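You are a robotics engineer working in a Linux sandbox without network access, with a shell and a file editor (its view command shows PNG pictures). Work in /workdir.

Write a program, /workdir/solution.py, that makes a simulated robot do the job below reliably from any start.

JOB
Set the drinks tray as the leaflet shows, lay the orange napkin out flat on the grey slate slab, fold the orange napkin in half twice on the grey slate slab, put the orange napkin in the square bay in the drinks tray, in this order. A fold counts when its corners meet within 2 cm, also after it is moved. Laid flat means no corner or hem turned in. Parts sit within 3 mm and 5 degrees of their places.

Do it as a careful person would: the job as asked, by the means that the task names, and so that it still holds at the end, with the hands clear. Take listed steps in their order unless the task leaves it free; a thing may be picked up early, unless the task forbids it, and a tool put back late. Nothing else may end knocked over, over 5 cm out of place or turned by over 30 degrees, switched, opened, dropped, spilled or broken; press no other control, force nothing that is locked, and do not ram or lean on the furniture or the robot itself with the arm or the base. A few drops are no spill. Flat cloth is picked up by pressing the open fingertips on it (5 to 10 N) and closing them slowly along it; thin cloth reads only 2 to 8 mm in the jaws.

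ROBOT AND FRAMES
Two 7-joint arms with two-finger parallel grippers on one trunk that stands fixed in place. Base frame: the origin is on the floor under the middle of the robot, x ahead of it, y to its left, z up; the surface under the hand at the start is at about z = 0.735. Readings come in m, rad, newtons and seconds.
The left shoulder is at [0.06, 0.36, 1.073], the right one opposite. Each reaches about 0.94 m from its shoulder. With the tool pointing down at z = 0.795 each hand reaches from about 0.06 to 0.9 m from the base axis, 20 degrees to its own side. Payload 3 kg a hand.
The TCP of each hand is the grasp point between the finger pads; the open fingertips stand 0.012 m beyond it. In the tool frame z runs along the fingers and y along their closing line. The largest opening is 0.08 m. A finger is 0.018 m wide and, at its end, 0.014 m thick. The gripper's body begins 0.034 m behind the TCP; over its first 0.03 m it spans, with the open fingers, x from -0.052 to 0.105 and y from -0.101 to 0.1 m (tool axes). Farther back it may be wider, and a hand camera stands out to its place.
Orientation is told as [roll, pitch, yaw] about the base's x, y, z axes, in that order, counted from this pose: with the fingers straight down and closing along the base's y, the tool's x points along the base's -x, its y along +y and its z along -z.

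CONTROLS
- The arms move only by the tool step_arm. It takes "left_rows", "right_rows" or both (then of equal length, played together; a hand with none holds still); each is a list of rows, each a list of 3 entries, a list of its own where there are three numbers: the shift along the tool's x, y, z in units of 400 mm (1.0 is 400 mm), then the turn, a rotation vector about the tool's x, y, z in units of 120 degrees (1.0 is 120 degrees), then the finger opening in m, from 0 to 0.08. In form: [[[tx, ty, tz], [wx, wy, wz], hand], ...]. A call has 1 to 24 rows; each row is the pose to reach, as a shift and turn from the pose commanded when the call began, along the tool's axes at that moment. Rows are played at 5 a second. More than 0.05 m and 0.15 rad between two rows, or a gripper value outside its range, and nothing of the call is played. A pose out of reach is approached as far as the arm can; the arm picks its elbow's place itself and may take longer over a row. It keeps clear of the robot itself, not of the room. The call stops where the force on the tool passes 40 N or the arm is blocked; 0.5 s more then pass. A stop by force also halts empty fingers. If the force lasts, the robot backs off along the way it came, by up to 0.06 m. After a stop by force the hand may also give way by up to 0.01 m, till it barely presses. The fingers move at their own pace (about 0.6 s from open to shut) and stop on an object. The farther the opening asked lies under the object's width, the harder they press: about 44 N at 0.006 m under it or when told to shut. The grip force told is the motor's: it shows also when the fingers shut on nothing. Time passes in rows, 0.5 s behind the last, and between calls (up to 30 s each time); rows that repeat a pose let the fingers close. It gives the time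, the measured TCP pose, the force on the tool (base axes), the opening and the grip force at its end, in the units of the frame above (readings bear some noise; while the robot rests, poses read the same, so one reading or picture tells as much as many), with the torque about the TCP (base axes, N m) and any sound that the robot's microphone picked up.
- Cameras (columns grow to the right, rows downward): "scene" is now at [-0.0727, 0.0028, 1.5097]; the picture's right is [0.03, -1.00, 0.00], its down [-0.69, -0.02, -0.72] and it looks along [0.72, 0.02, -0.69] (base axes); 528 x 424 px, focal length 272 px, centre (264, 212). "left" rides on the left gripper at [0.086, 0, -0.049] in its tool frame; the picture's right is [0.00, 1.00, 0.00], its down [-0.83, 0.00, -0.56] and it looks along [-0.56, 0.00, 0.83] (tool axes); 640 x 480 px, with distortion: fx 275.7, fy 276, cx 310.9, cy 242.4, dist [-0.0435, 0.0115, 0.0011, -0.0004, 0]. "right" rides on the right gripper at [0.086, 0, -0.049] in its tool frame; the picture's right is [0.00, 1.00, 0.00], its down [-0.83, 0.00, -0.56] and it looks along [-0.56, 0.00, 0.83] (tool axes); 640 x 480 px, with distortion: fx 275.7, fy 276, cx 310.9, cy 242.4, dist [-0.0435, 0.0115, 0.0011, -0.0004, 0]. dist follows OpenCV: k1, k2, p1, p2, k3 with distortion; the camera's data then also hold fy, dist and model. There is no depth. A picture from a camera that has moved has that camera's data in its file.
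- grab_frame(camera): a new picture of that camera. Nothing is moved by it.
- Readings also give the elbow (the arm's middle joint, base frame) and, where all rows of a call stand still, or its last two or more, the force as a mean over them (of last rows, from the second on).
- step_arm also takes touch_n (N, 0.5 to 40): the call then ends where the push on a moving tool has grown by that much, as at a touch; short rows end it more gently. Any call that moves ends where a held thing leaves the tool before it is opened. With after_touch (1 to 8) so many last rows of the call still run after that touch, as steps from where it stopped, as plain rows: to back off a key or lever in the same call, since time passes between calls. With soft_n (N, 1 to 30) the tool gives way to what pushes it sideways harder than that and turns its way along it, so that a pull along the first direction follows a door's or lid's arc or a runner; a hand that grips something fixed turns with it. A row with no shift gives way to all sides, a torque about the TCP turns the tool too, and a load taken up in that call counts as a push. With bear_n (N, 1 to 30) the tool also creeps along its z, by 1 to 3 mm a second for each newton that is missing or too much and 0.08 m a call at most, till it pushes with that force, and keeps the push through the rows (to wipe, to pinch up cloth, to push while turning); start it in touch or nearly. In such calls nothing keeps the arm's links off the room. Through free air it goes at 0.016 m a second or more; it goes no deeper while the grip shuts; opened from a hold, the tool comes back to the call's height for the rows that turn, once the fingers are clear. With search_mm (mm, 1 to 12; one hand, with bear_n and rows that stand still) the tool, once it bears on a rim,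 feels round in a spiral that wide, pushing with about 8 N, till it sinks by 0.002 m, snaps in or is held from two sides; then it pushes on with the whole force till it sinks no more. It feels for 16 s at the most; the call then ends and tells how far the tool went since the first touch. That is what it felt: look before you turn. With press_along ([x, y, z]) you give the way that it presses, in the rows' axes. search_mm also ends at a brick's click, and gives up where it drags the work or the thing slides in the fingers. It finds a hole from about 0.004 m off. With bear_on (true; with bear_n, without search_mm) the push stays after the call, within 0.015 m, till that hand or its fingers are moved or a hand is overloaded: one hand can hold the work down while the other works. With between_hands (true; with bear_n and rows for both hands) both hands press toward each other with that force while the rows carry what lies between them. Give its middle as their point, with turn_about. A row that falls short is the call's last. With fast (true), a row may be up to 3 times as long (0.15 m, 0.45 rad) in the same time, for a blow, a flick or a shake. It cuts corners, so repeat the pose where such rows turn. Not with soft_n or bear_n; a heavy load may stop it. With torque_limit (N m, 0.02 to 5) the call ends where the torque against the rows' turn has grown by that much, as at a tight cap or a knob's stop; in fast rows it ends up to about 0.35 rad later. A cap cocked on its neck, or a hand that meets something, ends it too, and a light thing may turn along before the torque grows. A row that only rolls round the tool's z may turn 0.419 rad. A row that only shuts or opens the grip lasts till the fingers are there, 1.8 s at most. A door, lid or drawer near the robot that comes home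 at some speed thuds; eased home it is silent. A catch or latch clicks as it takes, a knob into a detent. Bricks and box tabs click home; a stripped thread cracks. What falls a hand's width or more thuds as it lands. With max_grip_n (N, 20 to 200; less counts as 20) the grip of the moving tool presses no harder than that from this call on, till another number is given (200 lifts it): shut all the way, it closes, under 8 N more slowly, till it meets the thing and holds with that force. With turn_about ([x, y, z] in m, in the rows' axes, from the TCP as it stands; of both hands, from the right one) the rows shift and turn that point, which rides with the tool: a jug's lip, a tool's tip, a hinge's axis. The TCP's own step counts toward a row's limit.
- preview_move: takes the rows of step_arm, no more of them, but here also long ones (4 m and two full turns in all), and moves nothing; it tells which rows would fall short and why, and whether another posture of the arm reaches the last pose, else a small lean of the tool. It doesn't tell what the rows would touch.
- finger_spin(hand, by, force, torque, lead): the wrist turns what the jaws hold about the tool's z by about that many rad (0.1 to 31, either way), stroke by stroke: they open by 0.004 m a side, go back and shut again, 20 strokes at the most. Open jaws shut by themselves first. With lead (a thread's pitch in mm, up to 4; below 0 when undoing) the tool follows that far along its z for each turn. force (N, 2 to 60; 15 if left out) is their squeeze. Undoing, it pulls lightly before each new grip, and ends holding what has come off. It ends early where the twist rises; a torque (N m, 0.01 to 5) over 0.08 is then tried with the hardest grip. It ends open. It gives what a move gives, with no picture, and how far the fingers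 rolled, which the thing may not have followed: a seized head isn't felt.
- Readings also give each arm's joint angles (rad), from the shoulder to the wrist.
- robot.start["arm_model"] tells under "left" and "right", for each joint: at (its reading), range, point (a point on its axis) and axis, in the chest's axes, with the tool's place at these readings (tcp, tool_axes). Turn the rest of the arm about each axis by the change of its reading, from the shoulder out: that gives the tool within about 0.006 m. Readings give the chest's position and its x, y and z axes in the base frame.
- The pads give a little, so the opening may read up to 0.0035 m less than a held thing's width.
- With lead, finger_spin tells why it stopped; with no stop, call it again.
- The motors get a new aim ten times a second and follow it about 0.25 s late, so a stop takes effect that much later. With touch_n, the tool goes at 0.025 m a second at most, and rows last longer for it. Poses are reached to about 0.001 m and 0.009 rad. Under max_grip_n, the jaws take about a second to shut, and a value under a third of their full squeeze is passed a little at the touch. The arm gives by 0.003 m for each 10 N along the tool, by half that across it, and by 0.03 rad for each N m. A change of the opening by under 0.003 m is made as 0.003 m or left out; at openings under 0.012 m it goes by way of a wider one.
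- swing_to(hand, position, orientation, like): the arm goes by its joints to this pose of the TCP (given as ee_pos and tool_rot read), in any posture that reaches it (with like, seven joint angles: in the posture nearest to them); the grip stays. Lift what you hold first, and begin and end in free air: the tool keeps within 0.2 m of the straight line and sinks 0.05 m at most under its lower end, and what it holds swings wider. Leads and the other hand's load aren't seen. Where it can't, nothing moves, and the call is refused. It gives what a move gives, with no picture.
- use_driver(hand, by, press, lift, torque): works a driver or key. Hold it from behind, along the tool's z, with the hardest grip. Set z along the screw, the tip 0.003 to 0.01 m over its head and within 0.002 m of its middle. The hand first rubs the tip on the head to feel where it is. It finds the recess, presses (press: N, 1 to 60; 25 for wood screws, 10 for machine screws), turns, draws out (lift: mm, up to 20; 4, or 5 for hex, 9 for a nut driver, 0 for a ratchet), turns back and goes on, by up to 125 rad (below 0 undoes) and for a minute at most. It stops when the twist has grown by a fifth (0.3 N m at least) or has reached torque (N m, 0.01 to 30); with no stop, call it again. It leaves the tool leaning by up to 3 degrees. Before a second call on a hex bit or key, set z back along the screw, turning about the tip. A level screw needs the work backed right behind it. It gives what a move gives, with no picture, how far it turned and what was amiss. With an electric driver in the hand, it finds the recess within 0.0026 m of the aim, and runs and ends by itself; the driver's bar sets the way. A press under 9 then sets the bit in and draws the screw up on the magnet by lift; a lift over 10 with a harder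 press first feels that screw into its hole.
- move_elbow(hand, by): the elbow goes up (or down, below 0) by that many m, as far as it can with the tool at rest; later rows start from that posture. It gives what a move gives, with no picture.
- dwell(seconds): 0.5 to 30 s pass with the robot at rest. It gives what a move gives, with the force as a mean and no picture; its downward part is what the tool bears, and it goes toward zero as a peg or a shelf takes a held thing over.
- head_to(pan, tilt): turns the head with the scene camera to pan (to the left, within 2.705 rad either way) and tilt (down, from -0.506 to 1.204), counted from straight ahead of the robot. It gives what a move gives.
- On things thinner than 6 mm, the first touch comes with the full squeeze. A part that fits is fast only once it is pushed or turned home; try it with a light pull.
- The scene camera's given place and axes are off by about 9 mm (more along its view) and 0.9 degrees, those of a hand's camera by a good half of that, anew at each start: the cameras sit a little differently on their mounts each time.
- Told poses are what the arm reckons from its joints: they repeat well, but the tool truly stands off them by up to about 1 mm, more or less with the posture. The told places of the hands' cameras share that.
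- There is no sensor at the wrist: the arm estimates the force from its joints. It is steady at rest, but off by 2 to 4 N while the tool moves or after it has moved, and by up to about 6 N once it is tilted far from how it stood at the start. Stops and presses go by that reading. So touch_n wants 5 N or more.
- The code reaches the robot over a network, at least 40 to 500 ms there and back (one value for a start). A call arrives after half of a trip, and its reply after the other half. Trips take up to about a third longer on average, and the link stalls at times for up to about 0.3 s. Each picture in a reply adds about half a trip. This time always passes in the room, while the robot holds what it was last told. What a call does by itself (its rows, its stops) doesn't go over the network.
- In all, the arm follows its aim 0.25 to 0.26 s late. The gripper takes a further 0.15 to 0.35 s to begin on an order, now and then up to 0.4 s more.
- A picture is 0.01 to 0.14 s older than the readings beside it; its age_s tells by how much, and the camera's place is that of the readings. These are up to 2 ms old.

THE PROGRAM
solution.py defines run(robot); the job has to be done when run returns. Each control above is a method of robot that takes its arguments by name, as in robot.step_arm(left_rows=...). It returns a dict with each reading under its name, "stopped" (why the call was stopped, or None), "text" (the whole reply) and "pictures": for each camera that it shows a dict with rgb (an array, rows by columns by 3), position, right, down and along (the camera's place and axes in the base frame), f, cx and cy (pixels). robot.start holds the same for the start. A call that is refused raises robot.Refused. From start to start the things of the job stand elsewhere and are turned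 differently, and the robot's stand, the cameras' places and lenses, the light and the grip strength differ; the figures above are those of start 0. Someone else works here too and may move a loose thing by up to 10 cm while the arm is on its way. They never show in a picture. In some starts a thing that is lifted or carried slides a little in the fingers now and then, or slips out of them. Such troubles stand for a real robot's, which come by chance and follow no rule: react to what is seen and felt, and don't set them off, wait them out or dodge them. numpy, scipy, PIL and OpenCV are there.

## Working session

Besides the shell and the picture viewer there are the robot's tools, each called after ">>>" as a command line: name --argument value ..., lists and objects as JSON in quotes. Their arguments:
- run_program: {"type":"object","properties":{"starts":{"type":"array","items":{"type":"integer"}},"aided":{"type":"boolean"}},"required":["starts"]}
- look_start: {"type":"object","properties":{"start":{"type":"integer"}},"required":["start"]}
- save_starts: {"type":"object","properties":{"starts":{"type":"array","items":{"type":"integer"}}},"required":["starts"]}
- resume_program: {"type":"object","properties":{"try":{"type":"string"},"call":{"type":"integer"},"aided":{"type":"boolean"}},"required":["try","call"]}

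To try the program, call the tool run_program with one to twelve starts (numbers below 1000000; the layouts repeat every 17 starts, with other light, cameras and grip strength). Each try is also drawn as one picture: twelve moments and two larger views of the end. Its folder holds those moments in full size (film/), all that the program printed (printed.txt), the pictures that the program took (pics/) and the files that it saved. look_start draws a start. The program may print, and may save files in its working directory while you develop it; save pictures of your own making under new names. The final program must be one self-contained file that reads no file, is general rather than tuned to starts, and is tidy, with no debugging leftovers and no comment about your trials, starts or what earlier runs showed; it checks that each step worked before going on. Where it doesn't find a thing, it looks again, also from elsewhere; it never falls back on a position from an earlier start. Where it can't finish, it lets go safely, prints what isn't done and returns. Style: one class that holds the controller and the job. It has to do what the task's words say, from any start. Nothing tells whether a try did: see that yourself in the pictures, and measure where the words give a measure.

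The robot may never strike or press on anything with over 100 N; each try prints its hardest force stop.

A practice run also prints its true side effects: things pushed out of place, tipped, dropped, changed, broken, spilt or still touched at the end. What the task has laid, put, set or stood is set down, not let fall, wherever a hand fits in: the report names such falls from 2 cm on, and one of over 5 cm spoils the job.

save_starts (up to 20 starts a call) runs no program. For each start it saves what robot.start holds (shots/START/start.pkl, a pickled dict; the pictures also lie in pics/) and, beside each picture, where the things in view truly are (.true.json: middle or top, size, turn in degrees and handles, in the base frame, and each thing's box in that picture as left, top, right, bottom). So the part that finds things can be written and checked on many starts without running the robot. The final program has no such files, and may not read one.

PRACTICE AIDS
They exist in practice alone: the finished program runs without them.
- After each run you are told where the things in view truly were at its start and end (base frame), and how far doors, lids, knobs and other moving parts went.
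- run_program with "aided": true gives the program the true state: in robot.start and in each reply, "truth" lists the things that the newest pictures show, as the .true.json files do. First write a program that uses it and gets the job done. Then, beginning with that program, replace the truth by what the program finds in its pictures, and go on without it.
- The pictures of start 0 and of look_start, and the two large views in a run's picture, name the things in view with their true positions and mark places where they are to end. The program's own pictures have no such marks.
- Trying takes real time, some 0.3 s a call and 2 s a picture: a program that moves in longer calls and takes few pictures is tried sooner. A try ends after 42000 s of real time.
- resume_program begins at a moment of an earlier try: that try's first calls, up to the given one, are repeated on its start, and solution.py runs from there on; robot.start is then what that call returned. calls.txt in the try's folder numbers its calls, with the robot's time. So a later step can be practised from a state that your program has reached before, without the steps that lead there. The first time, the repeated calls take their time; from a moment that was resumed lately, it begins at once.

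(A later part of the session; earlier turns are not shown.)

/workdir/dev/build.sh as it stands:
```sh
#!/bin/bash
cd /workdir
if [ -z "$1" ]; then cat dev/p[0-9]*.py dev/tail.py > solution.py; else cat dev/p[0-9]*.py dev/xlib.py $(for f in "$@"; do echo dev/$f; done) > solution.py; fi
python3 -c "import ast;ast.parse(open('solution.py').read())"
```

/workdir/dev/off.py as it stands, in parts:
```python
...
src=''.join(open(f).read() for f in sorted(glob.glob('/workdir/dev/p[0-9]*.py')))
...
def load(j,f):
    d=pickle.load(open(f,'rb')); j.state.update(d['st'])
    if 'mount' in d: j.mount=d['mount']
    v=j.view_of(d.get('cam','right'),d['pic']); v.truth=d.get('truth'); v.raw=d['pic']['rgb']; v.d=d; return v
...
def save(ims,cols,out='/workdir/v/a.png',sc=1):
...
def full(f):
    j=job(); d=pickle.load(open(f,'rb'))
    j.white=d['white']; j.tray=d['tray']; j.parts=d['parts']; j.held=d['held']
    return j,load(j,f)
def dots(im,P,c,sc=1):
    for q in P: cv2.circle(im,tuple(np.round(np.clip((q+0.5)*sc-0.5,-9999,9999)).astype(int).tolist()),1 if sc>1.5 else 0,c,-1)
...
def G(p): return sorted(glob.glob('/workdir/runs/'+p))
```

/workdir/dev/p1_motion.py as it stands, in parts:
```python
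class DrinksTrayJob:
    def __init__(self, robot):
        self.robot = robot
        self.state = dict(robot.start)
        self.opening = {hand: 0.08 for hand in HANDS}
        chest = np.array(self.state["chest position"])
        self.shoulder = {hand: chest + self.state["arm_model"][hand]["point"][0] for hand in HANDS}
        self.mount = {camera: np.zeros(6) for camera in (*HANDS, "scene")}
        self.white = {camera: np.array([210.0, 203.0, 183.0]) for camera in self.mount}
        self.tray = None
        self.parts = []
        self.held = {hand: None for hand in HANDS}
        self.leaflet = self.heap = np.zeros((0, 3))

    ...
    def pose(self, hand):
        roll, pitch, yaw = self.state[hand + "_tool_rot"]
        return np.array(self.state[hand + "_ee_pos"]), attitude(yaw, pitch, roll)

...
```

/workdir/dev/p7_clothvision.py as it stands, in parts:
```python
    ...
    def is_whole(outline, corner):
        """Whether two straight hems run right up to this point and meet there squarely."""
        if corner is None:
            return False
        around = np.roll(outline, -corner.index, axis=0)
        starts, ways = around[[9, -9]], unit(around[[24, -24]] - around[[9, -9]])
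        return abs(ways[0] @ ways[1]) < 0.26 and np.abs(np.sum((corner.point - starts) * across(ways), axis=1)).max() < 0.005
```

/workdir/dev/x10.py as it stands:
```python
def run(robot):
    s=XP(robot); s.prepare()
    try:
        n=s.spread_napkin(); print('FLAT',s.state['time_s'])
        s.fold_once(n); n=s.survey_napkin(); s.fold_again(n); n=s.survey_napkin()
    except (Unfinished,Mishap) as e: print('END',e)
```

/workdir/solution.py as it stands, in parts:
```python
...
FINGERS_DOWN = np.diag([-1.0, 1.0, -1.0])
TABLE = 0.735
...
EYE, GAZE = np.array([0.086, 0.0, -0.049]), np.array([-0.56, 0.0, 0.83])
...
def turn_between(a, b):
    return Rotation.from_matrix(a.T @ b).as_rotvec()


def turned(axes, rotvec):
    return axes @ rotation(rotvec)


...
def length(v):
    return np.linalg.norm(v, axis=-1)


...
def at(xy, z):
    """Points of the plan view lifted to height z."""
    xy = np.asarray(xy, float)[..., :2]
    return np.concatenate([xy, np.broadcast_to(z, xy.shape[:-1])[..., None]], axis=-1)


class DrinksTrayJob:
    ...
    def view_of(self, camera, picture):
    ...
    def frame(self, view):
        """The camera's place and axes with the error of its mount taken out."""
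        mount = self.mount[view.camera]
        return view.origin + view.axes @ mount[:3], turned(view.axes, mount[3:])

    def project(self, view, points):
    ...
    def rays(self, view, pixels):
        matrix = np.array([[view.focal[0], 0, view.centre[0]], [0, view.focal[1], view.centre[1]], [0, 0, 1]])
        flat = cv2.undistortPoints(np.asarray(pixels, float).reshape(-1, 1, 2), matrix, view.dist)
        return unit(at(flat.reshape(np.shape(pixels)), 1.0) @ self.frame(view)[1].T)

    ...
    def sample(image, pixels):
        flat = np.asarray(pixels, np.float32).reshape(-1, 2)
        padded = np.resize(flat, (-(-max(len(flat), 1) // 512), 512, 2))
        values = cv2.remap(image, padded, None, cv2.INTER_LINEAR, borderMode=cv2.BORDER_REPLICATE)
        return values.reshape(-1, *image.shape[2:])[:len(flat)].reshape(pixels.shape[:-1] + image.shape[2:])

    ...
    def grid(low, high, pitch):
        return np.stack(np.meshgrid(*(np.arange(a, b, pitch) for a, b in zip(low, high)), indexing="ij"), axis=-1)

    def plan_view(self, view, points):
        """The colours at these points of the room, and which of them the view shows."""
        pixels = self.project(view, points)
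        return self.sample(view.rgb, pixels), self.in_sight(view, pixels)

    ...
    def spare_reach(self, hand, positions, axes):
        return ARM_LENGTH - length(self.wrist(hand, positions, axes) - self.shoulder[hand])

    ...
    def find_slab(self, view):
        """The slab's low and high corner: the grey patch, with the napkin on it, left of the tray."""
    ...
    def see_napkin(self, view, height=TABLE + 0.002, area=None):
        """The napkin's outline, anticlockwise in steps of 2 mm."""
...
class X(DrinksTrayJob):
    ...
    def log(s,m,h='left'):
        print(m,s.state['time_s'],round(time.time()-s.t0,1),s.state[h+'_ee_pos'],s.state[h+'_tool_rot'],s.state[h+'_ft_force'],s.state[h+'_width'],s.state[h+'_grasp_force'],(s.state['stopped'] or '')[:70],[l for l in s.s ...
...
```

>>> run_program --starts '[0,1,3,6,12]' --aided true

```text
start 0: the program crashed; ended at 11 s after 3 calls; force stops 0; side effects: none; picture: runs/017_start0/film.png
truly, at the start (base frame, m): walnut drinks tray middle [0.782, -0.018, 0.746], turned 80.0 degrees; walnut wine decanter middle [0.858, -0.311, 0.799], turned -165.0 degrees; amber glass stopper middle [0.745, -0.262, 0.753], turned -100.0 degrees; green liqueur glass middle [0.532, -0.031, 0.762], turned 97.0 degrees; green liqueur glass middle [0.566, 0.134, 0.762], turned 172.0 degrees; green liqueur glass middle [0.595, -0.088, 0.762], turned -99.0 degrees; green liqueur glass middle [0.598, -0.011, 0.762], turned 92.0 degrees; green liqueur glass middle [0.544, -0.296, 0.762], turned -6.0 degrees; green liqueur glass middle [0.606, -0.21, 0.762], turned -73.0 degrees; yellow olive pot middle [0.63, -0.286, 0.759], turned 2.0 degrees; yellow pot lid middle [0.574, -0.374, 0.75], turned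 -114.0 degrees; orange napkin middle [0.7, 0.343, 0.751], its own corners [[0.73, 0.403, 0.736], [0.717, 0.276, 0.736], [0.732, 0.311, 0.766], [0.619, 0.429, 0.736]], 31% lying open; grey slate slab top [0.72, 0.313, 0.735], turned 0.0 degrees; square bay in the drinks tray top [0.765, -0.111, 0.743], turned 80.0 degrees; wooden stopper ring middle [0.738, -0.342, 0.743], turned -90.0 degrees
truly, at the end (base frame, m): walnut drinks tray middle [0.782, -0.018, 0.746], turned 80.0 degrees; walnut wine decanter middle [0.858, -0.311, 0.799], turned -165.0 degrees; amber glass stopper middle [0.745, -0.262, 0.753], turned -100.0 degrees; green liqueur glass middle [0.532, -0.031, 0.762], turned 97.0 degrees; green liqueur glass middle [0.566, 0.134, 0.762], turned 172.0 degrees; green liqueur glass middle [0.595, -0.088, 0.762], turned -99.0 degrees; green liqueur glass middle [0.598, -0.011, 0.762], turned 92.0 degrees; green liqueur glass middle [0.544, -0.296, 0.762], turned -6.0 degrees; green liqueur glass middle [0.606, -0.21, 0.762], turned -73.0 degrees; yellow olive pot middle [0.63, -0.286, 0.759], turned 2.0 degrees; yellow pot lid middle [0.574, -0.374, 0.75], turned -114.0 degrees; orange napkin middle [0.7, 0.343, 0.751], its own corners [[0.73, 0.403, 0.736], [0.717, 0.276, 0.736], [0.732, 0.311, 0.766], [0.619, 0.429, 0.736]], 31% lying open; grey slate slab top [0.72, 0.313, 0.735], turned 0.0 degrees; square bay in the drinks tray top [0.765, -0.111, 0.743], turned 80.0 degrees; leaflet middle [1.031, -0.016, 0.868], turned -91.0 degrees; wooden stopper ring middle [0.738, -0.342, 0.743], turned -90.0 degrees
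Traceback (most recent call last):
  File "solution.py", line 1596, in run
    s=XP(robot); s.prepare()
                 ~~~~~~~~~^^
  File "solution.py", line 1579, in prepare
    try: s.set_tray()
         ~~~~~~~~~~^^
  File "solution.py", line 1103, in set_tray
    self.survey()
    ~~~~~~~~~~~^^
  File "solution.py", line 1529, in survey
    s.tag='sv'; super().survey(); print('SURVEY',s.state['time_s'],s.tray,' '.join(f"{p.kind[:3]}({p.foot[0]:.2f},{p.foot[1]:.2f}){getattr(p,'vote',0)*getattr(p,'quality',0):.2f}" for p in s.parts))
                ~~~~~~~~~~~~~~^^
  File "solution.py", line 830, in survey
    tour = self.tour(hand)
  File "solution.py", line 803, in tour
    views.append(self.look(hand))
                 ~~~~~~~~~^^^^^^
  File "solution.py", line 1557, in look
    if s.slab is not None: s.ntop=s.n; s.tell(s.tag)
       ^^^^^^
AttributeError: 'XP' object has no attribute 'slab'

start 1: the program crashed; ended at 10 s after 3 calls; force stops 0; side effects: none; picture: runs/017_start1/film.png
truly, at the start (base frame, m): walnut drinks tray middle [0.784, -0.059, 0.746], turned -89.0 degrees; walnut wine decanter middle [0.973, -0.33, 0.799], turned -107.0 degrees; amber glass stopper middle [0.834, -0.371, 0.754], turned -84.0 degrees; green liqueur glass middle [0.594, 0.109, 0.762], turned 97.0 degrees; green liqueur glass middle [0.589, 0.049, 0.762], turned -99.0 degrees; green liqueur glass middle [0.61, -0.146, 0.762], turned -162.0 degrees; green liqueur glass middle [0.573, -0.317, 0.762], turned 8.0 degrees; green liqueur glass middle [0.806, -0.31, 0.762], turned 171.0 degrees; green liqueur glass middle [0.562, -0.227, 0.762], turned -165.0 degrees; yellow olive pot middle [0.56, -0.058, 0.759], turned 144.0 degrees; yellow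 pot lid middle [0.657, -0.32, 0.75], turned -22.0 degrees; orange napkin middle [0.666, 0.261, 0.752], its own corners [[0.658, 0.32, 0.736], [0.726, 0.219, 0.736], [0.704, 0.271, 0.776], [0.581, 0.305, 0.735]], 28% lying open; grey slate slab top [0.72, 0.313, 0.735], turned 0.0 degrees; square bay in the drinks tray top [0.782, 0.036, 0.743], turned -89.0 degrees; wooden stopper ring middle [0.834, -0.371, 0.743], turned -84.0 degrees; brass acorn cap middle [0.785, 0.515, 0.747], turned -90.0 degrees
truly, at the end (base frame, m): walnut drinks tray middle [0.784, -0.059, 0.746], turned -89.0 degrees; walnut wine decanter middle [0.973, -0.33, 0.799], turned -107.0 degrees; amber glass stopper middle [0.834, -0.371, 0.754], turned -84.0 degrees; green liqueur glass middle [0.594, 0.109, 0.762], turned 97.0 degrees; green liqueur glass middle [0.589, 0.049, 0.762], turned -99.0 degrees; green liqueur glass middle [0.61, -0.146, 0.762], turned -162.0 degrees; green liqueur glass middle [0.573, -0.317, 0.762], turned 8.0 degrees; green liqueur glass middle [0.806, -0.31, 0.762], turned 171.0 degrees; green liqueur glass middle [0.562, -0.227, 0.762], turned -165.0 degrees; yellow olive pot middle [0.56, -0.058, 0.759], turned 144.0 degrees; yellow pot lid middle [0.657, -0.32, 0.75], turned -22.0 degrees; orange napkin middle [0.666, 0.261, 0.752], its own corners [[0.658, 0.32, 0.736], [0.726, 0.219, 0.736], [0.704, 0.271, 0.776], [0.581, 0.305, 0.735]], 28% lying open; square bay in the drinks tray top [0.782, 0.036, 0.743], turned -89.0 degrees; leaflet middle [1.023, -0.051, 0.868], turned -86.0 degrees; wooden stopper ring middle [0.834, -0.371, 0.743], turned -84.0 degrees
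Traceback (most recent call last):
  File "solution.py", line 1596, in run
    s=XP(robot); s.prepare()
                 ~~~~~~~~~^^
  File "solution.py", line 1579, in prepare
    try: s.set_tray()
         ~~~~~~~~~~^^
  File "solution.py", line 1103, in set_tray
    self.survey()
    ~~~~~~~~~~~^^
  File "solution.py", line 1529, in survey
    s.tag='sv'; super().survey(); print('SURVEY',s.state['time_s'],s.tray,' '.join(f"{p.kind[:3]}({p.foot[0]:.2f},{p.foot[1]:.2f}){getattr(p,'vote',0)*getattr(p,'quality',0):.2f}" for p in s.parts))
                ~~~~~~~~~~~~~~^^
  File "solution.py", line 830, in survey
    tour = self.tour(hand)
  File "solution.py", line 803, in tour
    views.append(self.look(hand))
                 ~~~~~~~~~^^^^^^
  File "solution.py", line 1557, in look
    if s.slab is not None: s.ntop=s.n; s.tell(s.tag)
       ^^^^^^
AttributeError: 'XP' object has no attribute 'slab'

start 3: the program crashed; ended at 11 s after 3 calls; force stops 0; side effects: none; picture: runs/017_start3/film.png
truly, at the start (base frame, m): walnut drinks tray middle [0.796, -0.043, 0.746], turned -87.0 degrees; walnut wine decanter middle [0.932, -0.327, 0.799], turned 167.0 degrees; amber glass stopper middle [0.736, -0.292, 0.754], turned -81.0 degrees; green liqueur glass middle [0.637, 0.107, 0.762], turned -52.0 degrees; green liqueur glass middle [0.574, -0.005, 0.762], turned -92.0 degrees; green liqueur glass middle [0.61, -0.161, 0.762], turned 88.0 degrees; green liqueur glass middle [0.629, -0.069, 0.762], turned -168.0 degrees; green liqueur glass middle [0.54, -0.11, 0.762], turned 18.0 degrees; green liqueur glass middle [0.652, -0.307, 0.762], turned -118.0 degrees; yellow olive pot middle [0.819, -0.303, 0.759], turned 5.0 degrees; yellow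 pot lid middle [0.563, -0.26, 0.75], turned -92.0 degrees; orange napkin middle [0.712, 0.366, 0.751], its own corners [[0.708, 0.426, 0.736], [0.778, 0.365, 0.736], [0.714, 0.301, 0.736], [0.622, 0.434, 0.736]], 33% lying open; grey slate slab top [0.72, 0.313, 0.735], turned 0.0 degrees; square bay in the drinks tray top [0.791, 0.052, 0.743], turned -87.0 degrees; brass acorn cap middle [0.785, 0.515, 0.747], turned -90.0 degrees; green roof middle [0.645, 0.597, 0.759], turned -90.0 degrees
truly, at the end (base frame, m): walnut drinks tray middle [0.796, -0.043, 0.746], turned -87.0 degrees; walnut wine decanter middle [0.932, -0.327, 0.799], turned 167.0 degrees; amber glass stopper middle [0.736, -0.292, 0.754], turned -81.0 degrees; green liqueur glass middle [0.637, 0.107, 0.762], turned -52.0 degrees; green liqueur glass middle [0.574, -0.005, 0.762], turned -92.0 degrees; green liqueur glass middle [0.61, -0.161, 0.762], turned 88.0 degrees; green liqueur glass middle [0.629, -0.069, 0.762], turned -168.0 degrees; green liqueur glass middle [0.54, -0.11, 0.762], turned 18.0 degrees; green liqueur glass middle [0.652, -0.307, 0.762], turned -118.0 degrees; yellow olive pot middle [0.819, -0.303, 0.759], turned 5.0 degrees; yellow pot lid middle [0.563, -0.26, 0.75], turned -92.0 degrees; orange napkin middle [0.712, 0.366, 0.751], its own corners [[0.708, 0.426, 0.736], [0.778, 0.365, 0.736], [0.714, 0.301, 0.736], [0.622, 0.434, 0.736]], 33% lying open; grey slate slab top [0.72, 0.313, 0.735], turned 0.0 degrees; square bay in the drinks tray top [0.791, 0.052, 0.743], turned -87.0 degrees; leaflet middle [1.045, -0.012, 0.868], turned -95.0 degrees; wooden stopper ring middle [0.736, -0.292, 0.743], turned -81.0 degrees
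Traceback (most recent call last):
  File "solution.py", line 1596, in run
    s=XP(robot); s.prepare()
                 ~~~~~~~~~^^
  File "solution.py", line 1579, in prepare
    try: s.set_tray()
         ~~~~~~~~~~^^
  File "solution.py", line 1103, in set_tray
    self.survey()
    ~~~~~~~~~~~^^
  File "solution.py", line 1529, in survey
    s.tag='sv'; super().survey(); print('SURVEY',s.state['time_s'],s.tray,' '.join(f"{p.kind[:3]}({p.foot[0]:.2f},{p.foot[1]:.2f}){getattr(p,'vote',0)*getattr(p,'quality',0):.2f}" for p in s.parts))
                ~~~~~~~~~~~~~~^^
  File "solution.py", line 830, in survey
    tour = self.tour(hand)
  File "solution.py", line 803, in tour
    views.append(self.look(hand))
                 ~~~~~~~~~^^^^^^
  File "solution.py", line 1557, in look
    if s.slab is not None: s.ntop=s.n; s.tell(s.tag)
       ^^^^^^
AttributeError: 'XP' object has no attribute 'slab'

start 6: the program crashed; ended at 11 s after 3 calls; force stops 0; side effects: none; picture: runs/017_start6/film.png
truly, at the start (base frame, m): walnut drinks tray middle [0.784, 0.026, 0.746], turned 84.0 degrees; walnut wine decanter middle [0.866, -0.254, 0.799], turned -49.0 degrees; amber glass stopper middle [0.676, -0.226, 0.754], turned -113.0 degrees; green liqueur glass middle [0.597, 0.161, 0.762], turned -55.0 degrees; green liqueur glass middle [0.536, 0.058, 0.762], turned -69.0 degrees; green liqueur glass middle [0.607, 0.055, 0.762], turned 174.0 degrees; green liqueur glass middle [0.568, -0.043, 0.762], turned 148.0 degrees; green liqueur glass middle [0.613, -0.131, 0.762], turned -89.0 degrees; green liqueur glass middle [0.587, -0.191, 0.762], turned -71.0 degrees; yellow olive pot middle [0.658, -0.309, 0.759], turned -86.0 degrees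; yellow pot lid middle [0.573, -0.287, 0.75], turned -155.0 degrees; orange napkin middle [0.657, 0.37, 0.75], its own corners [[0.692, 0.431, 0.736], [0.697, 0.324, 0.75], [0.679, 0.343, 0.788], [0.585, 0.461, 0.736]], 33% lying open; square bay in the drinks tray top [0.774, -0.069, 0.743], turned 84.0 degrees; wooden stopper ring middle [0.676, -0.226, 0.743], turned -113.0 degrees
truly, at the end (base frame, m): walnut drinks tray middle [0.784, 0.026, 0.746], turned 84.0 degrees; walnut wine decanter middle [0.866, -0.254, 0.799], turned -49.0 degrees; amber glass stopper middle [0.676, -0.226, 0.754], turned -113.0 degrees; green liqueur glass middle [0.597, 0.161, 0.762], turned -55.0 degrees; green liqueur glass middle [0.536, 0.058, 0.762], turned -69.0 degrees; green liqueur glass middle [0.607, 0.055, 0.762], turned 174.0 degrees; green liqueur glass middle [0.568, -0.043, 0.762], turned 148.0 degrees; green liqueur glass middle [0.613, -0.131, 0.762], turned -89.0 degrees; green liqueur glass middle [0.587, -0.191, 0.762], turned -71.0 degrees; yellow olive pot middle [0.658, -0.309, 0.759], turned -86.0 degrees; yellow pot lid middle [0.573, -0.287, 0.75], turned -155.0 degrees; orange napkin middle [0.657, 0.37, 0.75], its own corners [[0.692, 0.431, 0.736], [0.697, 0.324, 0.75], [0.679, 0.343, 0.788], [0.585, 0.461, 0.736]], 33% lying open; square bay in the drinks tray top [0.774, -0.069, 0.743], turned 84.0 degrees; leaflet middle [1.035, -0.05, 0.868], turned -93.0 degrees; wooden stopper ring middle [0.676, -0.226, 0.743], turned -113.0 degrees
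Traceback (most recent call last):
  File "solution.py", line 1596, in run
    s=XP(robot); s.prepare()
                 ~~~~~~~~~^^
  File "solution.py", line 1579, in prepare
    try: s.set_tray()
         ~~~~~~~~~~^^
  File "solution.py", line 1103, in set_tray
    self.survey()
    ~~~~~~~~~~~^^
  File "solution.py", line 1529, in survey
    s.tag='sv'; super().survey(); print('SURVEY',s.state['time_s'],s.tray,' '.join(f"{p.kind[:3]}({p.foot[0]:.2f},{p.foot[1]:.2f}){getattr(p,'vote',0)*getattr(p,'quality',0):.2f}" for p in s.parts))
                ~~~~~~~~~~~~~~^^
  File "solution.py", line 830, in survey
    tour = self.tour(hand)
  File "solution.py", line 803, in tour
    views.append(self.look(hand))
                 ~~~~~~~~~^^^^^^
  File "solution.py", line 1557, in look
    if s.slab is not None: s.ntop=s.n; s.tell(s.tag)
       ^^^^^^
AttributeError: 'XP' object has no attribute 'slab'

start 12: the program crashed; ended at 11 s after 3 calls; force stops 0; side effects: none; picture: runs/017_start12/film.png
truly, at the start (base frame, m): walnut drinks tray middle [0.757, -0.132, 0.746], turned -91.0 degrees; walnut wine decanter middle [0.906, -0.432, 0.799], turned -146.0 degrees; amber glass stopper middle [0.808, -0.366, 0.754], turned -91.0 degrees; green liqueur glass middle [0.605, -0.034, 0.762], turned -47.0 degrees; green liqueur glass middle [0.536, -0.023, 0.762], turned 109.0 degrees; green liqueur glass middle [0.569, -0.122, 0.762], turned -4.0 degrees; green liqueur glass middle [0.565, -0.214, 0.762], turned 117.0 degrees; green liqueur glass middle [0.606, -0.292, 0.762], turned -87.0 degrees; green liqueur glass middle [0.655, -0.38, 0.762], turned -109.0 degrees; yellow olive pot middle [0.652, -0.459, 0.759], turned -99.0 degrees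; yellow pot lid middle [0.569, -0.412, 0.75], turned -89.0 degrees; orange napkin middle [0.728, 0.174, 0.75], its own corners [[0.736, 0.236, 0.736], [0.811, 0.16, 0.736], [0.711, 0.05, 0.759], [0.628, 0.253, 0.736]], 42% lying open; grey slate slab top [0.72, 0.213, 0.735], turned 0.0 degrees; square bay in the drinks tray top [0.759, -0.037, 0.743], turned -91.0 degrees; brass acorn cap middle [0.785, 0.415, 0.747], turned -90.0 degrees; green roof middle [0.645, 0.497, 0.759], turned -90.0 degrees
truly, at the end (base frame, m): walnut drinks tray middle [0.757, -0.132, 0.746], turned -91.0 degrees; walnut wine decanter middle [0.906, -0.432, 0.799], turned -146.0 degrees; amber glass stopper middle [0.808, -0.366, 0.754], turned -91.0 degrees; green liqueur glass middle [0.605, -0.034, 0.762], turned -47.0 degrees; green liqueur glass middle [0.536, -0.023, 0.762], turned 109.0 degrees; green liqueur glass middle [0.569, -0.122, 0.762], turned -4.0 degrees; green liqueur glass middle [0.565, -0.214, 0.762], turned 117.0 degrees; green liqueur glass middle [0.606, -0.292, 0.762], turned -87.0 degrees; green liqueur glass middle [0.655, -0.38, 0.762], turned -109.0 degrees; yellow olive pot middle [0.652, -0.459, 0.759], turned -99.0 degrees; yellow pot lid middle [0.569, -0.412, 0.75], turned -89.0 degrees; orange napkin middle [0.728, 0.174, 0.75], its own corners [[0.736, 0.236, 0.736], [0.811, 0.16, 0.736], [0.711, 0.05, 0.759], [0.628, 0.253, 0.736]], 42% lying open; grey slate slab top [0.72, 0.213, 0.735], turned 0.0 degrees; square bay in the drinks tray top [0.759, -0.037, 0.743], turned -91.0 degrees; leaflet middle [1.008, -0.09, 0.868], turned -86.0 degrees; wooden stopper ring middle [0.808, -0.366, 0.743], turned -91.0 degrees
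Traceback (most recent call last):
  File "solution.py", line 1596, in run
    s=XP(robot); s.prepare()
                 ~~~~~~~~~^^
  File "solution.py", line 1579, in prepare
    try: s.set_tray()
         ~~~~~~~~~~^^
  File "solution.py", line 1103, in set_tray
    self.survey()
    ~~~~~~~~~~~^^
  File "solution.py", line 1529, in survey
    s.tag='sv'; super().survey(); print('SURVEY',s.state['time_s'],s.tray,' '.join(f"{p.kind[:3]}({p.foot[0]:.2f},{p.foot[1]:.2f}){getattr(p,'vote',0)*getattr(p,'quality',0):.2f}" for p in s.parts))
                ~~~~~~~~~~~~~~^^
  File "solution.py", line 830, in survey
    tour = self.tour(hand)
  File "solution.py", line 803, in tour
    views.append(self.look(hand))
                 ~~~~~~~~~^^^^^^
  File "solution.py", line 1557, in look
    if s.slab is not None: s.ntop=s.n; s.tell(s.tag)
       ^^^^^^
AttributeError: 'XP' object has no attribute 'slab'
```

```bash
cd /workdir && sed -i 's/        self.tray = None$/        self.tray = self.slab = self.middle = None/; s/        self.held = {hand: None for hand in HANDS}/&\n        self.pinching = set()/' dev/p1_motion.py && grep -n "pinching\|self.slab" dev/p1_motion.py
cat > dev/mock.py <<'E'
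# smoke test: python3 dev/mock.py top1.pkl top2.pkl ... (textures advance at every release); runs solution.run with set_tray skipped
import sys,os,pickle,glob,numpy as np,cv2
files=[os.path.abspath(f) for f in sys.argv[1:]]
exec(compile(open('/workdir/solution.py').read(),'/workdir/solution.py','exec'))
os.system('rm -rf /tmp/mock; mkdir -p /tmp/mock'); os.chdir('/tmp/mock')
D=[pickle.load(open(f,'rb')) for f in files]
class R:
    class Refused(Exception): pass
    def __init__(r):
        r.start=pickle.load(open('/workdir/shots/0/start.pkl','rb')); r.start['truth']=D[0]['truth']; r.s={k:v for k,v in r.start.items() if k!='pictures'}; r.j=DrinksTrayJob(r); r.k=0; r.calls=0
    def step_arm(r,left_rows=None,right_rows=None,**o):
        r.j.state=r.s; r.s['stopped']=None; r.s['text']=''; r.calls+=1; adv=False
        assert not(left_rows and right_rows) or len(left_rows)==len(right_rows)
        for h,rows in (('left',left_rows),('right',right_rows)):
            if not rows: continue
            assert len(rows)<=24; p,a=r.j.pose(h); lp,la=p,a; r.s['time_s']+=0.2*len(rows)+0.7
            for t,w,g in rows:
                q=p+a@np.array(t)*0.4; b=turned(a,np.array(w)*np.radians(120)); assert 0<=g<=0.08,g
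                assert length(q-lp)<0.05 and length(turn_between(la,b))<0.15,(length(q-lp),length(turn_between(la,b))); lp,la=q,b
            if r.j.spare_reach(h,q,b)<-0.003: sys.stdout.write(f'short {h} {q}\n')
            q[2]=max(q[2],0.7485); r.s[h+'_ee_pos']=q.round(4).tolist(); r.s[h+'_tool_rot']=Rotation.from_matrix(b@FINGERS_DOWN).as_euler('xyz').round(3).tolist()
            adv|=h=='left' and (r.s[h+'_width']<0.01<g or 'bear_n' in o and g>0.05); r.s[h+'_width']=max(g,0.002)
        r.k=min(r.k+adv,len(D)-1); return dict(r.s)
    def dwell(r,seconds): return dict(r.s)
    def grab_frame(r,camera):
        d=D[r.k]; j=r.j; j.mount=d['mount']
        if camera=='scene': return dict(pictures=r.start['pictures'],truth=d['truth'])
        j.state=d['st']; src=j.view_of(d['cam'],d['pic']); j.state=r.s; p,a=j.pose(camera)
        pic=dict(d['pic'],position=p+a@EYE,right=a@[0,1,0],down=a@[-0.83,0,-0.56],along=a@GAZE); v=j.view_of(camera,pic)
        ray=j.rays(v,np.stack(np.meshgrid(np.arange(640.),np.arange(480.)),-1)); o=j.frame(v)[0]
        pic['rgb']=j.sample(src.rgb,j.project(src,o+ray*((TABLE+0.002-o[2])/np.minimum(ray[...,2],-0.01))[...,None])).astype(np.uint8)
        return dict(pictures={camera:pic},truth=d['truth'])
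def fake(s):
    for k in ('mount','white','tray'): setattr(s,k,D[0][k])
    s.parts=[p for p in D[0]['parts'] if p.seat is not None]
DrinksTrayJob.set_tray=fake
r=R(); run(r); sys.stdout.write(f'ok {r.calls} calls {r.s["time_s"]:.0f} s\n'); os.system("grep -v '^SHOT\|^pinch' log.txt | cut -c1-150 | head -${H:-14}")
E
dev/build.sh xp.py x10.py; python3 dev/mock.py $(ls runs/012_start1/*top.pkl | sed -n 2p) runs/016_start1/00[11]top.pkl runs/016_start1/001top.pkl runs/016_start1/006top.pkl runs/016_start1/012top.pkl 2>&1 | tail -20
python3 - <<'E'
exec(open('/workdir/dev/off.py').read())
ims=[]
for f in G('015_start1/*top.pkl')[1:7]:
    j,v=full(f); j.find_slab(v); n=j.see_napkin(v); p=n.points[0]
    P=j.grid(p-0.015,p+0.06,0.0004)[::-1,::-1]; im=np.ascontiguousarray(j.plan_view(v,at(P,TABLE+0.002))[0])
    dots(im,((P[0,0]-n.outline)/0.0004)[:,::-1],(0,255,0)); ims.append(im)
save(ims,6)
E
```

```text
10:        self.tray = self.slab = self.middle = None
13:        self.pinching = set()
/workdir/dev/mock.py:37: SyntaxWarning: invalid escape sequence '\|'
  r=R(); run(r); sys.stdout.write(f'ok {r.calls} calls {r.s["time_s"]:.0f} s\n'); os.system("grep -v '^SHOT\|^pinch' log.txt | cut -c1-150 | head -${H:-14}")
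INIT [0.54   0.1454 0.898  0.4774] [0.719  0.3157] 7.4
NAP 0.39 [1 1 0 1] [144 178  99 217]
SPAN 0.338
SPAN 0.232
NAP 1.00 [0 1 1 0] [257 262 259 223]
SPAN 0.232
NAP 0.54 [0 1 0 1] [123 280 121 262]
SPAN 0.338
SPAN 0.232
NAP 0.30 [1 1 1 1] [137 157 123 137]
SPAN 0.338
SPAN 0.232
NAP 0.30 [1 1 1 1] [137 157 123 137]
SPAN 0.338
ok 425 calls 1568 s
```

View /workdir/v/a.png

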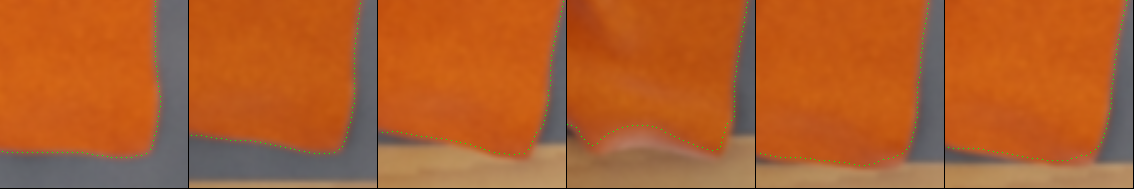

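```bash
cd /workdir && sed -i 's/across(ways), axis=1)).max() < 0.005/across(ways), axis=1)).max() < 0.008/' dev/p7_clothvision.py && sed -i "s/os.system(\"grep -v/os.system(r\"grep -v/; s/^DrinksTrayJob.set_tray=fake/&\nif os.environ.get('FLAT'): DrinksTrayJob.lies_flat=lambda s,n:True/" dev/mock.py && dev/build.sh xp.py x10.py && FLAT=1 python3 dev/mock.py runs/015_start1/002top.pkl runs/016_start1/002top.pkl runs/016_start1/006top.pkl runs/016_start1/012top.pkl 2>&1 | tail -8
```

```text
INIT [0.54   0.1454 0.898  0.4774] [0.719  0.3157] 7.4
NAP 0.99 [1 1 1 0] [255 262 257 219]
FLAT 9.1
NAP 0.96 [1 1 1 0] [248 257 258 216]
NAP 0.54 [1 1 0 1] [123 280 121 262]
NAP 0.30 [1 1 1 1] [137 157 123 137]
ok 36 calls 117 s
```

>>> run_program --starts '[0,1,3,6,12]' --aided true

```text
start 0: the program crashed; ended at 104 s after 47 calls; force stops 0; side effects: aperitif decanter is still touched; picture: runs/018_start0/film.png
truly, at the start (base frame, m): walnut drinks tray middle [0.782, -0.018, 0.746], turned 80.0 degrees; walnut wine decanter middle [0.858, -0.311, 0.799], turned -165.0 degrees; amber glass stopper middle [0.745, -0.262, 0.753], turned -100.0 degrees; green liqueur glass middle [0.532, -0.031, 0.762], turned 97.0 degrees; green liqueur glass middle [0.566, 0.134, 0.762], turned 172.0 degrees; green liqueur glass middle [0.595, -0.088, 0.762], turned -99.0 degrees; green liqueur glass middle [0.598, -0.011, 0.762], turned 92.0 degrees; green liqueur glass middle [0.544, -0.296, 0.762], turned -6.0 degrees; green liqueur glass middle [0.606, -0.21, 0.762], turned -73.0 degrees; yellow olive pot middle [0.63, -0.286, 0.759], turned 2.0 degrees; yellow pot lid middle [0.574, -0.374, 0.75], turned -114.0 degrees; orange napkin middle [0.7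, 0.343, 0.751], its own corners [[0.73, 0.403, 0.736], [0.717, 0.276, 0.736], [0.732, 0.311, 0.766], [0.619, 0.429, 0.736]], 31% lying open; grey slate slab top [0.72, 0.313, 0.735], turned 0.0 degrees; square bay in the drinks tray top [0.765, -0.111, 0.743], turned 80.0 degrees; wooden stopper ring middle [0.738, -0.342, 0.743], turned -90.0 degrees
truly, at the end (base frame, m): walnut drinks tray middle [0.782, -0.018, 0.746], turned 80.0 degrees; walnut wine decanter middle [0.742, 0.025, 0.807], turned 173.0 degrees; green liqueur glass middle [0.532, -0.031, 0.762], turned 97.0 degrees; green liqueur glass middle [0.566, 0.134, 0.762], turned 172.0 degrees; green liqueur glass middle [0.595, -0.088, 0.762], turned -99.0 degrees; green liqueur glass middle [0.598, -0.011, 0.762], turned 92.0 degrees; green liqueur glass middle [0.544, -0.296, 0.762], turned -6.0 degrees; green liqueur glass middle [0.606, -0.21, 0.762], turned -73.0 degrees; yellow pot lid middle [0.574, -0.374, 0.75], turned -114.0 degrees; orange napkin middle [0.7, 0.343, 0.751], its own corners [[0.73, 0.403, 0.736], [0.717, 0.276, 0.736], [0.732, 0.311, 0.766], [0.619, 0.429, 0.736]], 31% lying open; grey slate slab top [0.72, 0.313, 0.735], turned 0.0 degrees; square bay in the drinks tray top [0.765, -0.111, 0.743], turned 80.0 degrees; leaflet middle [1.031, -0.016, 0.868], turned -91.0 degrees; small round cheese middle [0.58, 0.742, 0.756], turned 120.0 degrees; green roof middle [0.645, 0.597, 0.759], turned -90.0 degrees; small round cheese middle [0.58, 0.812, 0.756], turned 50.0 degrees
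Traceback (most recent call last):
  File "solution.py", line 1597, in run
    s=XP(robot); s.prepare()
                 ~~~~~~~~~^^
  File "solution.py", line 1580, in prepare
    try: s.set_tray()
         ~~~~~~~~~~^^
  File "solution.py", line 1106, in set_tray
    self.seat_part(kind, SEATS[kind][0])
    ~~~~~~~~~~~~~~^^^^^^^^^^^^^^^^^^^^^^
  File "solution.py", line 1088, in seat_part
    if self.put(plan):
       ~~~~~~~~^^^^^^
  File "solution.py", line 1536, in put
    s.tag='p'+p.part.kind; r=super().put(p); s.log(f' put {r} {s.err(p.goal)}',p.hand); return r
                             ~~~~~~~~~~~^^^
  File "solution.py", line 1042, in put
    if self.middle(self.carried(hand))[2] < self.middle(goal)[2] + min(0.005, depth / 2):
       ~~~~~~~~~~~^^^^^^^^^^^^^^^^^^^^
TypeError: 'NoneType' object is not callable

start 1: the program crashed; ended at 99 s after 47 calls; force stops 0; side effects: aperitif decanter is still touched; picture: runs/018_start1/film.png
truly, at the start (base frame, m): walnut drinks tray middle [0.784, -0.059, 0.746], turned -89.0 degrees; walnut wine decanter middle [0.973, -0.33, 0.799], turned -107.0 degrees; amber glass stopper middle [0.834, -0.371, 0.754], turned -84.0 degrees; green liqueur glass middle [0.594, 0.109, 0.762], turned 97.0 degrees; green liqueur glass middle [0.589, 0.049, 0.762], turned -99.0 degrees; green liqueur glass middle [0.61, -0.146, 0.762], turned -162.0 degrees; green liqueur glass middle [0.573, -0.317, 0.762], turned 8.0 degrees; green liqueur glass middle [0.806, -0.31, 0.762], turned 171.0 degrees; green liqueur glass middle [0.562, -0.227, 0.762], turned -165.0 degrees; yellow olive pot middle [0.56, -0.058, 0.759], turned 144.0 degrees; yellow pot lid middle [0.657, -0.32, 0.75], turned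 -22.0 degrees; orange napkin middle [0.666, 0.261, 0.752], its own corners [[0.658, 0.32, 0.736], [0.726, 0.219, 0.736], [0.704, 0.271, 0.776], [0.581, 0.305, 0.735]], 28% lying open; grey slate slab top [0.72, 0.313, 0.735], turned 0.0 degrees; square bay in the drinks tray top [0.782, 0.036, 0.743], turned -89.0 degrees; wooden stopper ring middle [0.834, -0.371, 0.743], turned -84.0 degrees; brass acorn cap middle [0.785, 0.515, 0.747], turned -90.0 degrees
truly, at the end (base frame, m): walnut drinks tray middle [0.784, -0.059, 0.746], turned -89.0 degrees; walnut wine decanter middle [0.83, -0.095, 0.807], turned -115.0 degrees; green liqueur glass middle [0.594, 0.109, 0.762], turned 97.0 degrees; green liqueur glass middle [0.589, 0.049, 0.762], turned -99.0 degrees; green liqueur glass middle [0.61, -0.146, 0.762], turned -162.0 degrees; green liqueur glass middle [0.573, -0.317, 0.762], turned 8.0 degrees; green liqueur glass middle [0.806, -0.31, 0.762], turned 171.0 degrees; green liqueur glass middle [0.562, -0.227, 0.762], turned -165.0 degrees; yellow olive pot middle [0.56, -0.058, 0.759], turned 144.0 degrees; yellow pot lid middle [0.657, -0.32, 0.75], turned -22.0 degrees; orange napkin middle [0.666, 0.261, 0.752], its own corners [[0.658, 0.32, 0.736], [0.726, 0.219, 0.736], [0.704, 0.271, 0.776], [0.581, 0.305, 0.735]], 28% lying open; grey slate slab top [0.72, 0.313, 0.735], turned 0.0 degrees; square bay in the drinks tray top [0.782, 0.036, 0.743], turned -89.0 degrees; leaflet middle [1.023, -0.051, 0.868], turned -86.0 degrees; wooden stopper ring middle [0.834, -0.371, 0.743], turned -84.0 degrees; small round cheese middle [0.58, 0.742, 0.756], turned 120.0 degrees
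Traceback (most recent call last):
  File "solution.py", line 1597, in run
    s=XP(robot); s.prepare()
                 ~~~~~~~~~^^
  File "solution.py", line 1580, in prepare
    try: s.set_tray()
         ~~~~~~~~~~^^
  File "solution.py", line 1106, in set_tray
    self.seat_part(kind, SEATS[kind][0])
    ~~~~~~~~~~~~~~^^^^^^^^^^^^^^^^^^^^^^
  File "solution.py", line 1088, in seat_part
    if self.put(plan):
       ~~~~~~~~^^^^^^
  File "solution.py", line 1536, in put
    s.tag='p'+p.part.kind; r=super().put(p); s.log(f' put {r} {s.err(p.goal)}',p.hand); return r
                             ~~~~~~~~~~~^^^
  File "solution.py", line 1042, in put
    if self.middle(self.carried(hand))[2] < self.middle(goal)[2] + min(0.005, depth / 2):
       ~~~~~~~~~~~^^^^^^^^^^^^^^^^^^^^
TypeError: 'NoneType' object is not callable

start 3: the program crashed; ended at 106 s after 47 calls; force stops 0; side effects: aperitif decanter is still touched; picture: runs/018_start3/film.png
truly, at the start (base frame, m): walnut drinks tray middle [0.796, -0.043, 0.746], turned -87.0 degrees; walnut wine decanter middle [0.932, -0.327, 0.799], turned 167.0 degrees; amber glass stopper middle [0.736, -0.292, 0.754], turned -81.0 degrees; green liqueur glass middle [0.637, 0.107, 0.762], turned -52.0 degrees; green liqueur glass middle [0.574, -0.005, 0.762], turned -92.0 degrees; green liqueur glass middle [0.61, -0.161, 0.762], turned 88.0 degrees; green liqueur glass middle [0.629, -0.069, 0.762], turned -168.0 degrees; green liqueur glass middle [0.54, -0.11, 0.762], turned 18.0 degrees; green liqueur glass middle [0.652, -0.307, 0.762], turned -118.0 degrees; yellow olive pot middle [0.819, -0.303, 0.759], turned 5.0 degrees; yellow pot lid middle [0.563, -0.26, 0.75], turned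 -92.0 degrees; orange napkin middle [0.712, 0.366, 0.751], its own corners [[0.708, 0.426, 0.736], [0.778, 0.365, 0.736], [0.714, 0.301, 0.736], [0.622, 0.434, 0.736]], 33% lying open; grey slate slab top [0.72, 0.313, 0.735], turned 0.0 degrees; square bay in the drinks tray top [0.791, 0.052, 0.743], turned -87.0 degrees; brass acorn cap middle [0.785, 0.515, 0.747], turned -90.0 degrees; green roof middle [0.645, 0.597, 0.759], turned -90.0 degrees
truly, at the end (base frame, m): walnut drinks tray middle [0.796, -0.043, 0.746], turned -87.0 degrees; walnut wine decanter middle [0.845, -0.076, 0.807], turned 160.0 degrees; amber glass stopper middle [0.736, -0.292, 0.754], turned -81.0 degrees; green liqueur glass middle [0.637, 0.107, 0.762], turned -52.0 degrees; green liqueur glass middle [0.574, -0.005, 0.762], turned -92.0 degrees; green liqueur glass middle [0.61, -0.161, 0.762], turned 88.0 degrees; green liqueur glass middle [0.629, -0.069, 0.762], turned -168.0 degrees; green liqueur glass middle [0.54, -0.11, 0.762], turned 18.0 degrees; green liqueur glass middle [0.652, -0.307, 0.762], turned -118.0 degrees; yellow olive pot middle [0.819, -0.303, 0.759], turned 5.0 degrees; yellow pot lid middle [0.563, -0.26, 0.75], turned -92.0 degrees; orange napkin middle [0.712, 0.366, 0.751], its own corners [[0.708, 0.426, 0.736], [0.778, 0.365, 0.736], [0.714, 0.301, 0.736], [0.622, 0.434, 0.736]], 33% lying open; grey slate slab top [0.72, 0.313, 0.735], turned 0.0 degrees; square bay in the drinks tray top [0.791, 0.052, 0.743], turned -87.0 degrees; leaflet middle [1.045, -0.012, 0.868], turned -95.0 degrees; wooden stopper ring middle [0.736, -0.292, 0.743], turned -81.0 degrees
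Traceback (most recent call last):
  File "solution.py", line 1597, in run
    s=XP(robot); s.prepare()
                 ~~~~~~~~~^^
  File "solution.py", line 1580, in prepare
    try: s.set_tray()
         ~~~~~~~~~~^^
  File "solution.py", line 1106, in set_tray
    self.seat_part(kind, SEATS[kind][0])
    ~~~~~~~~~~~~~~^^^^^^^^^^^^^^^^^^^^^^
  File "solution.py", line 1088, in seat_part
    if self.put(plan):
       ~~~~~~~~^^^^^^
  File "solution.py", line 1536, in put
    s.tag='p'+p.part.kind; r=super().put(p); s.log(f' put {r} {s.err(p.goal)}',p.hand); return r
                             ~~~~~~~~~~~^^^
  File "solution.py", line 1042, in put
    if self.middle(self.carried(hand))[2] < self.middle(goal)[2] + min(0.005, depth / 2):
       ~~~~~~~~~~~^^^^^^^^^^^^^^^^^^^^
TypeError: 'NoneType' object is not callable

start 6: the program crashed; ended at 98 s after 47 calls; force stops 0; side effects: aperitif decanter is still touched; picture: runs/018_start6/film.png
truly, at the start (base frame, m): walnut drinks tray middle [0.784, 0.026, 0.746], turned 84.0 degrees; walnut wine decanter middle [0.866, -0.254, 0.799], turned -49.0 degrees; amber glass stopper middle [0.676, -0.226, 0.754], turned -113.0 degrees; green liqueur glass middle [0.597, 0.161, 0.762], turned -55.0 degrees; green liqueur glass middle [0.536, 0.058, 0.762], turned -69.0 degrees; green liqueur glass middle [0.607, 0.055, 0.762], turned 174.0 degrees; green liqueur glass middle [0.568, -0.043, 0.762], turned 148.0 degrees; green liqueur glass middle [0.613, -0.131, 0.762], turned -89.0 degrees; green liqueur glass middle [0.587, -0.191, 0.762], turned -71.0 degrees; yellow olive pot middle [0.658, -0.309, 0.759], turned -86.0 degrees; yellow pot lid middle [0.573, -0.287, 0.75], turned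 -155.0 degrees; orange napkin middle [0.657, 0.37, 0.75], its own corners [[0.692, 0.431, 0.736], [0.697, 0.324, 0.75], [0.679, 0.343, 0.788], [0.585, 0.461, 0.736]], 33% lying open; square bay in the drinks tray top [0.774, -0.069, 0.743], turned 84.0 degrees; wooden stopper ring middle [0.676, -0.226, 0.743], turned -113.0 degrees
truly, at the end (base frame, m): walnut drinks tray middle [0.784, 0.026, 0.746], turned 84.0 degrees; walnut wine decanter middle [0.743, 0.066, 0.807], turned -41.0 degrees; green liqueur glass middle [0.597, 0.161, 0.762], turned -55.0 degrees; green liqueur glass middle [0.536, 0.058, 0.762], turned -69.0 degrees; green liqueur glass middle [0.607, 0.055, 0.762], turned 174.0 degrees; green liqueur glass middle [0.568, -0.043, 0.762], turned 148.0 degrees; green liqueur glass middle [0.613, -0.131, 0.762], turned -89.0 degrees; green liqueur glass middle [0.587, -0.191, 0.762], turned -71.0 degrees; orange napkin middle [0.657, 0.37, 0.75], its own corners [[0.692, 0.431, 0.736], [0.697, 0.324, 0.75], [0.679, 0.343, 0.788], [0.585, 0.461, 0.736]], 33% lying open; grey slate slab top [0.72, 0.363, 0.735], turned 0.0 degrees; square bay in the drinks tray top [0.774, -0.069, 0.743], turned 84.0 degrees; leaflet middle [1.035, -0.05, 0.868], turned -93.0 degrees; wooden stopper ring middle [0.676, -0.226, 0.743], turned -113.0 degrees; green roof middle [0.645, 0.647, 0.759], turned -90.0 degrees; small round cheese middle [0.58, 0.792, 0.756], turned 120.0 degrees
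Traceback (most recent call last):
  File "solution.py", line 1597, in run
    s=XP(robot); s.prepare()
                 ~~~~~~~~~^^
  File "solution.py", line 1580, in prepare
    try: s.set_tray()
         ~~~~~~~~~~^^
  File "solution.py", line 1106, in set_tray
    self.seat_part(kind, SEATS[kind][0])
    ~~~~~~~~~~~~~~^^^^^^^^^^^^^^^^^^^^^^
  File "solution.py", line 1088, in seat_part
    if self.put(plan):
       ~~~~~~~~^^^^^^
  File "solution.py", line 1536, in put
    s.tag='p'+p.part.kind; r=super().put(p); s.log(f' put {r} {s.err(p.goal)}',p.hand); return r
                             ~~~~~~~~~~~^^^
  File "solution.py", line 1042, in put
    if self.middle(self.carried(hand))[2] < self.middle(goal)[2] + min(0.005, depth / 2):
       ~~~~~~~~~~~^^^^^^^^^^^^^^^^^^^^
TypeError: 'NoneType' object is not callable

start 12: the program crashed; ended at 109 s after 46 calls; force stops 0; side effects: aperitif decanter is still touched; picture: runs/018_start12/film.png
truly, at the start (base frame, m): walnut drinks tray middle [0.757, -0.132, 0.746], turned -91.0 degrees; walnut wine decanter middle [0.906, -0.432, 0.799], turned -146.0 degrees; amber glass stopper middle [0.808, -0.366, 0.754], turned -91.0 degrees; green liqueur glass middle [0.605, -0.034, 0.762], turned -47.0 degrees; green liqueur glass middle [0.536, -0.023, 0.762], turned 109.0 degrees; green liqueur glass middle [0.569, -0.122, 0.762], turned -4.0 degrees; green liqueur glass middle [0.565, -0.214, 0.762], turned 117.0 degrees; green liqueur glass middle [0.606, -0.292, 0.762], turned -87.0 degrees; green liqueur glass middle [0.655, -0.38, 0.762], turned -109.0 degrees; yellow olive pot middle [0.652, -0.459, 0.759], turned -99.0 degrees; yellow pot lid middle [0.569, -0.412, 0.75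], turned -89.0 degrees; orange napkin middle [0.728, 0.174, 0.75], its own corners [[0.736, 0.236, 0.736], [0.811, 0.16, 0.736], [0.711, 0.05, 0.759], [0.628, 0.253, 0.736]], 42% lying open; grey slate slab top [0.72, 0.213, 0.735], turned 0.0 degrees; square bay in the drinks tray top [0.759, -0.037, 0.743], turned -91.0 degrees; brass acorn cap middle [0.785, 0.415, 0.747], turned -90.0 degrees; green roof middle [0.645, 0.497, 0.759], turned -90.0 degrees
truly, at the end (base frame, m): walnut drinks tray middle [0.757, -0.132, 0.746], turned -91.0 degrees; walnut wine decanter middle [0.803, -0.169, 0.807], turned -153.0 degrees; amber glass stopper middle [0.808, -0.366, 0.754], turned -91.0 degrees; green liqueur glass middle [0.605, -0.034, 0.762], turned -47.0 degrees; green liqueur glass middle [0.536, -0.023, 0.762], turned 109.0 degrees; green liqueur glass middle [0.569, -0.122, 0.762], turned -4.0 degrees; green liqueur glass middle [0.565, -0.214, 0.762], turned 117.0 degrees; green liqueur glass middle [0.606, -0.292, 0.762], turned -87.0 degrees; green liqueur glass middle [0.655, -0.38, 0.762], turned -109.0 degrees; yellow olive pot middle [0.652, -0.459, 0.759], turned -99.0 degrees; yellow pot lid middle [0.569, -0.412, 0.75], turned -89.0 degrees; orange napkin middle [0.728, 0.174, 0.75], its own corners [[0.736, 0.236, 0.736], [0.811, 0.16, 0.736], [0.711, 0.05, 0.759], [0.628, 0.253, 0.736]], 42% lying open; grey slate slab top [0.72, 0.213, 0.735], turned 0.0 degrees; square bay in the drinks tray top [0.759, -0.037, 0.743], turned -91.0 degrees; leaflet middle [1.008, -0.09, 0.868], turned -86.0 degrees; wooden stopper ring middle [0.808, -0.366, 0.743], turned -91.0 degrees
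Traceback (most recent call last):
  File "solution.py", line 1597, in run
    s=XP(robot); s.prepare()
                 ~~~~~~~~~^^
  File "solution.py", line 1580, in prepare
    try: s.set_tray()
         ~~~~~~~~~~^^
  File "solution.py", line 1106, in set_tray
    self.seat_part(kind, SEATS[kind][0])
    ~~~~~~~~~~~~~~^^^^^^^^^^^^^^^^^^^^^^
  File "solution.py", line 1088, in seat_part
    if self.put(plan):
       ~~~~~~~~^^^^^^
  File "solution.py", line 1536, in put
    s.tag='p'+p.part.kind; r=super().put(p); s.log(f' put {r} {s.err(p.goal)}',p.hand); return r
                             ~~~~~~~~~~~^^^
  File "solution.py", line 1042, in put
    if self.middle(self.carried(hand))[2] < self.middle(goal)[2] + min(0.005, depth / 2):
       ~~~~~~~~~~~^^^^^^^^^^^^^^^^^^^^
TypeError: 'NoneType' object is not callable
```

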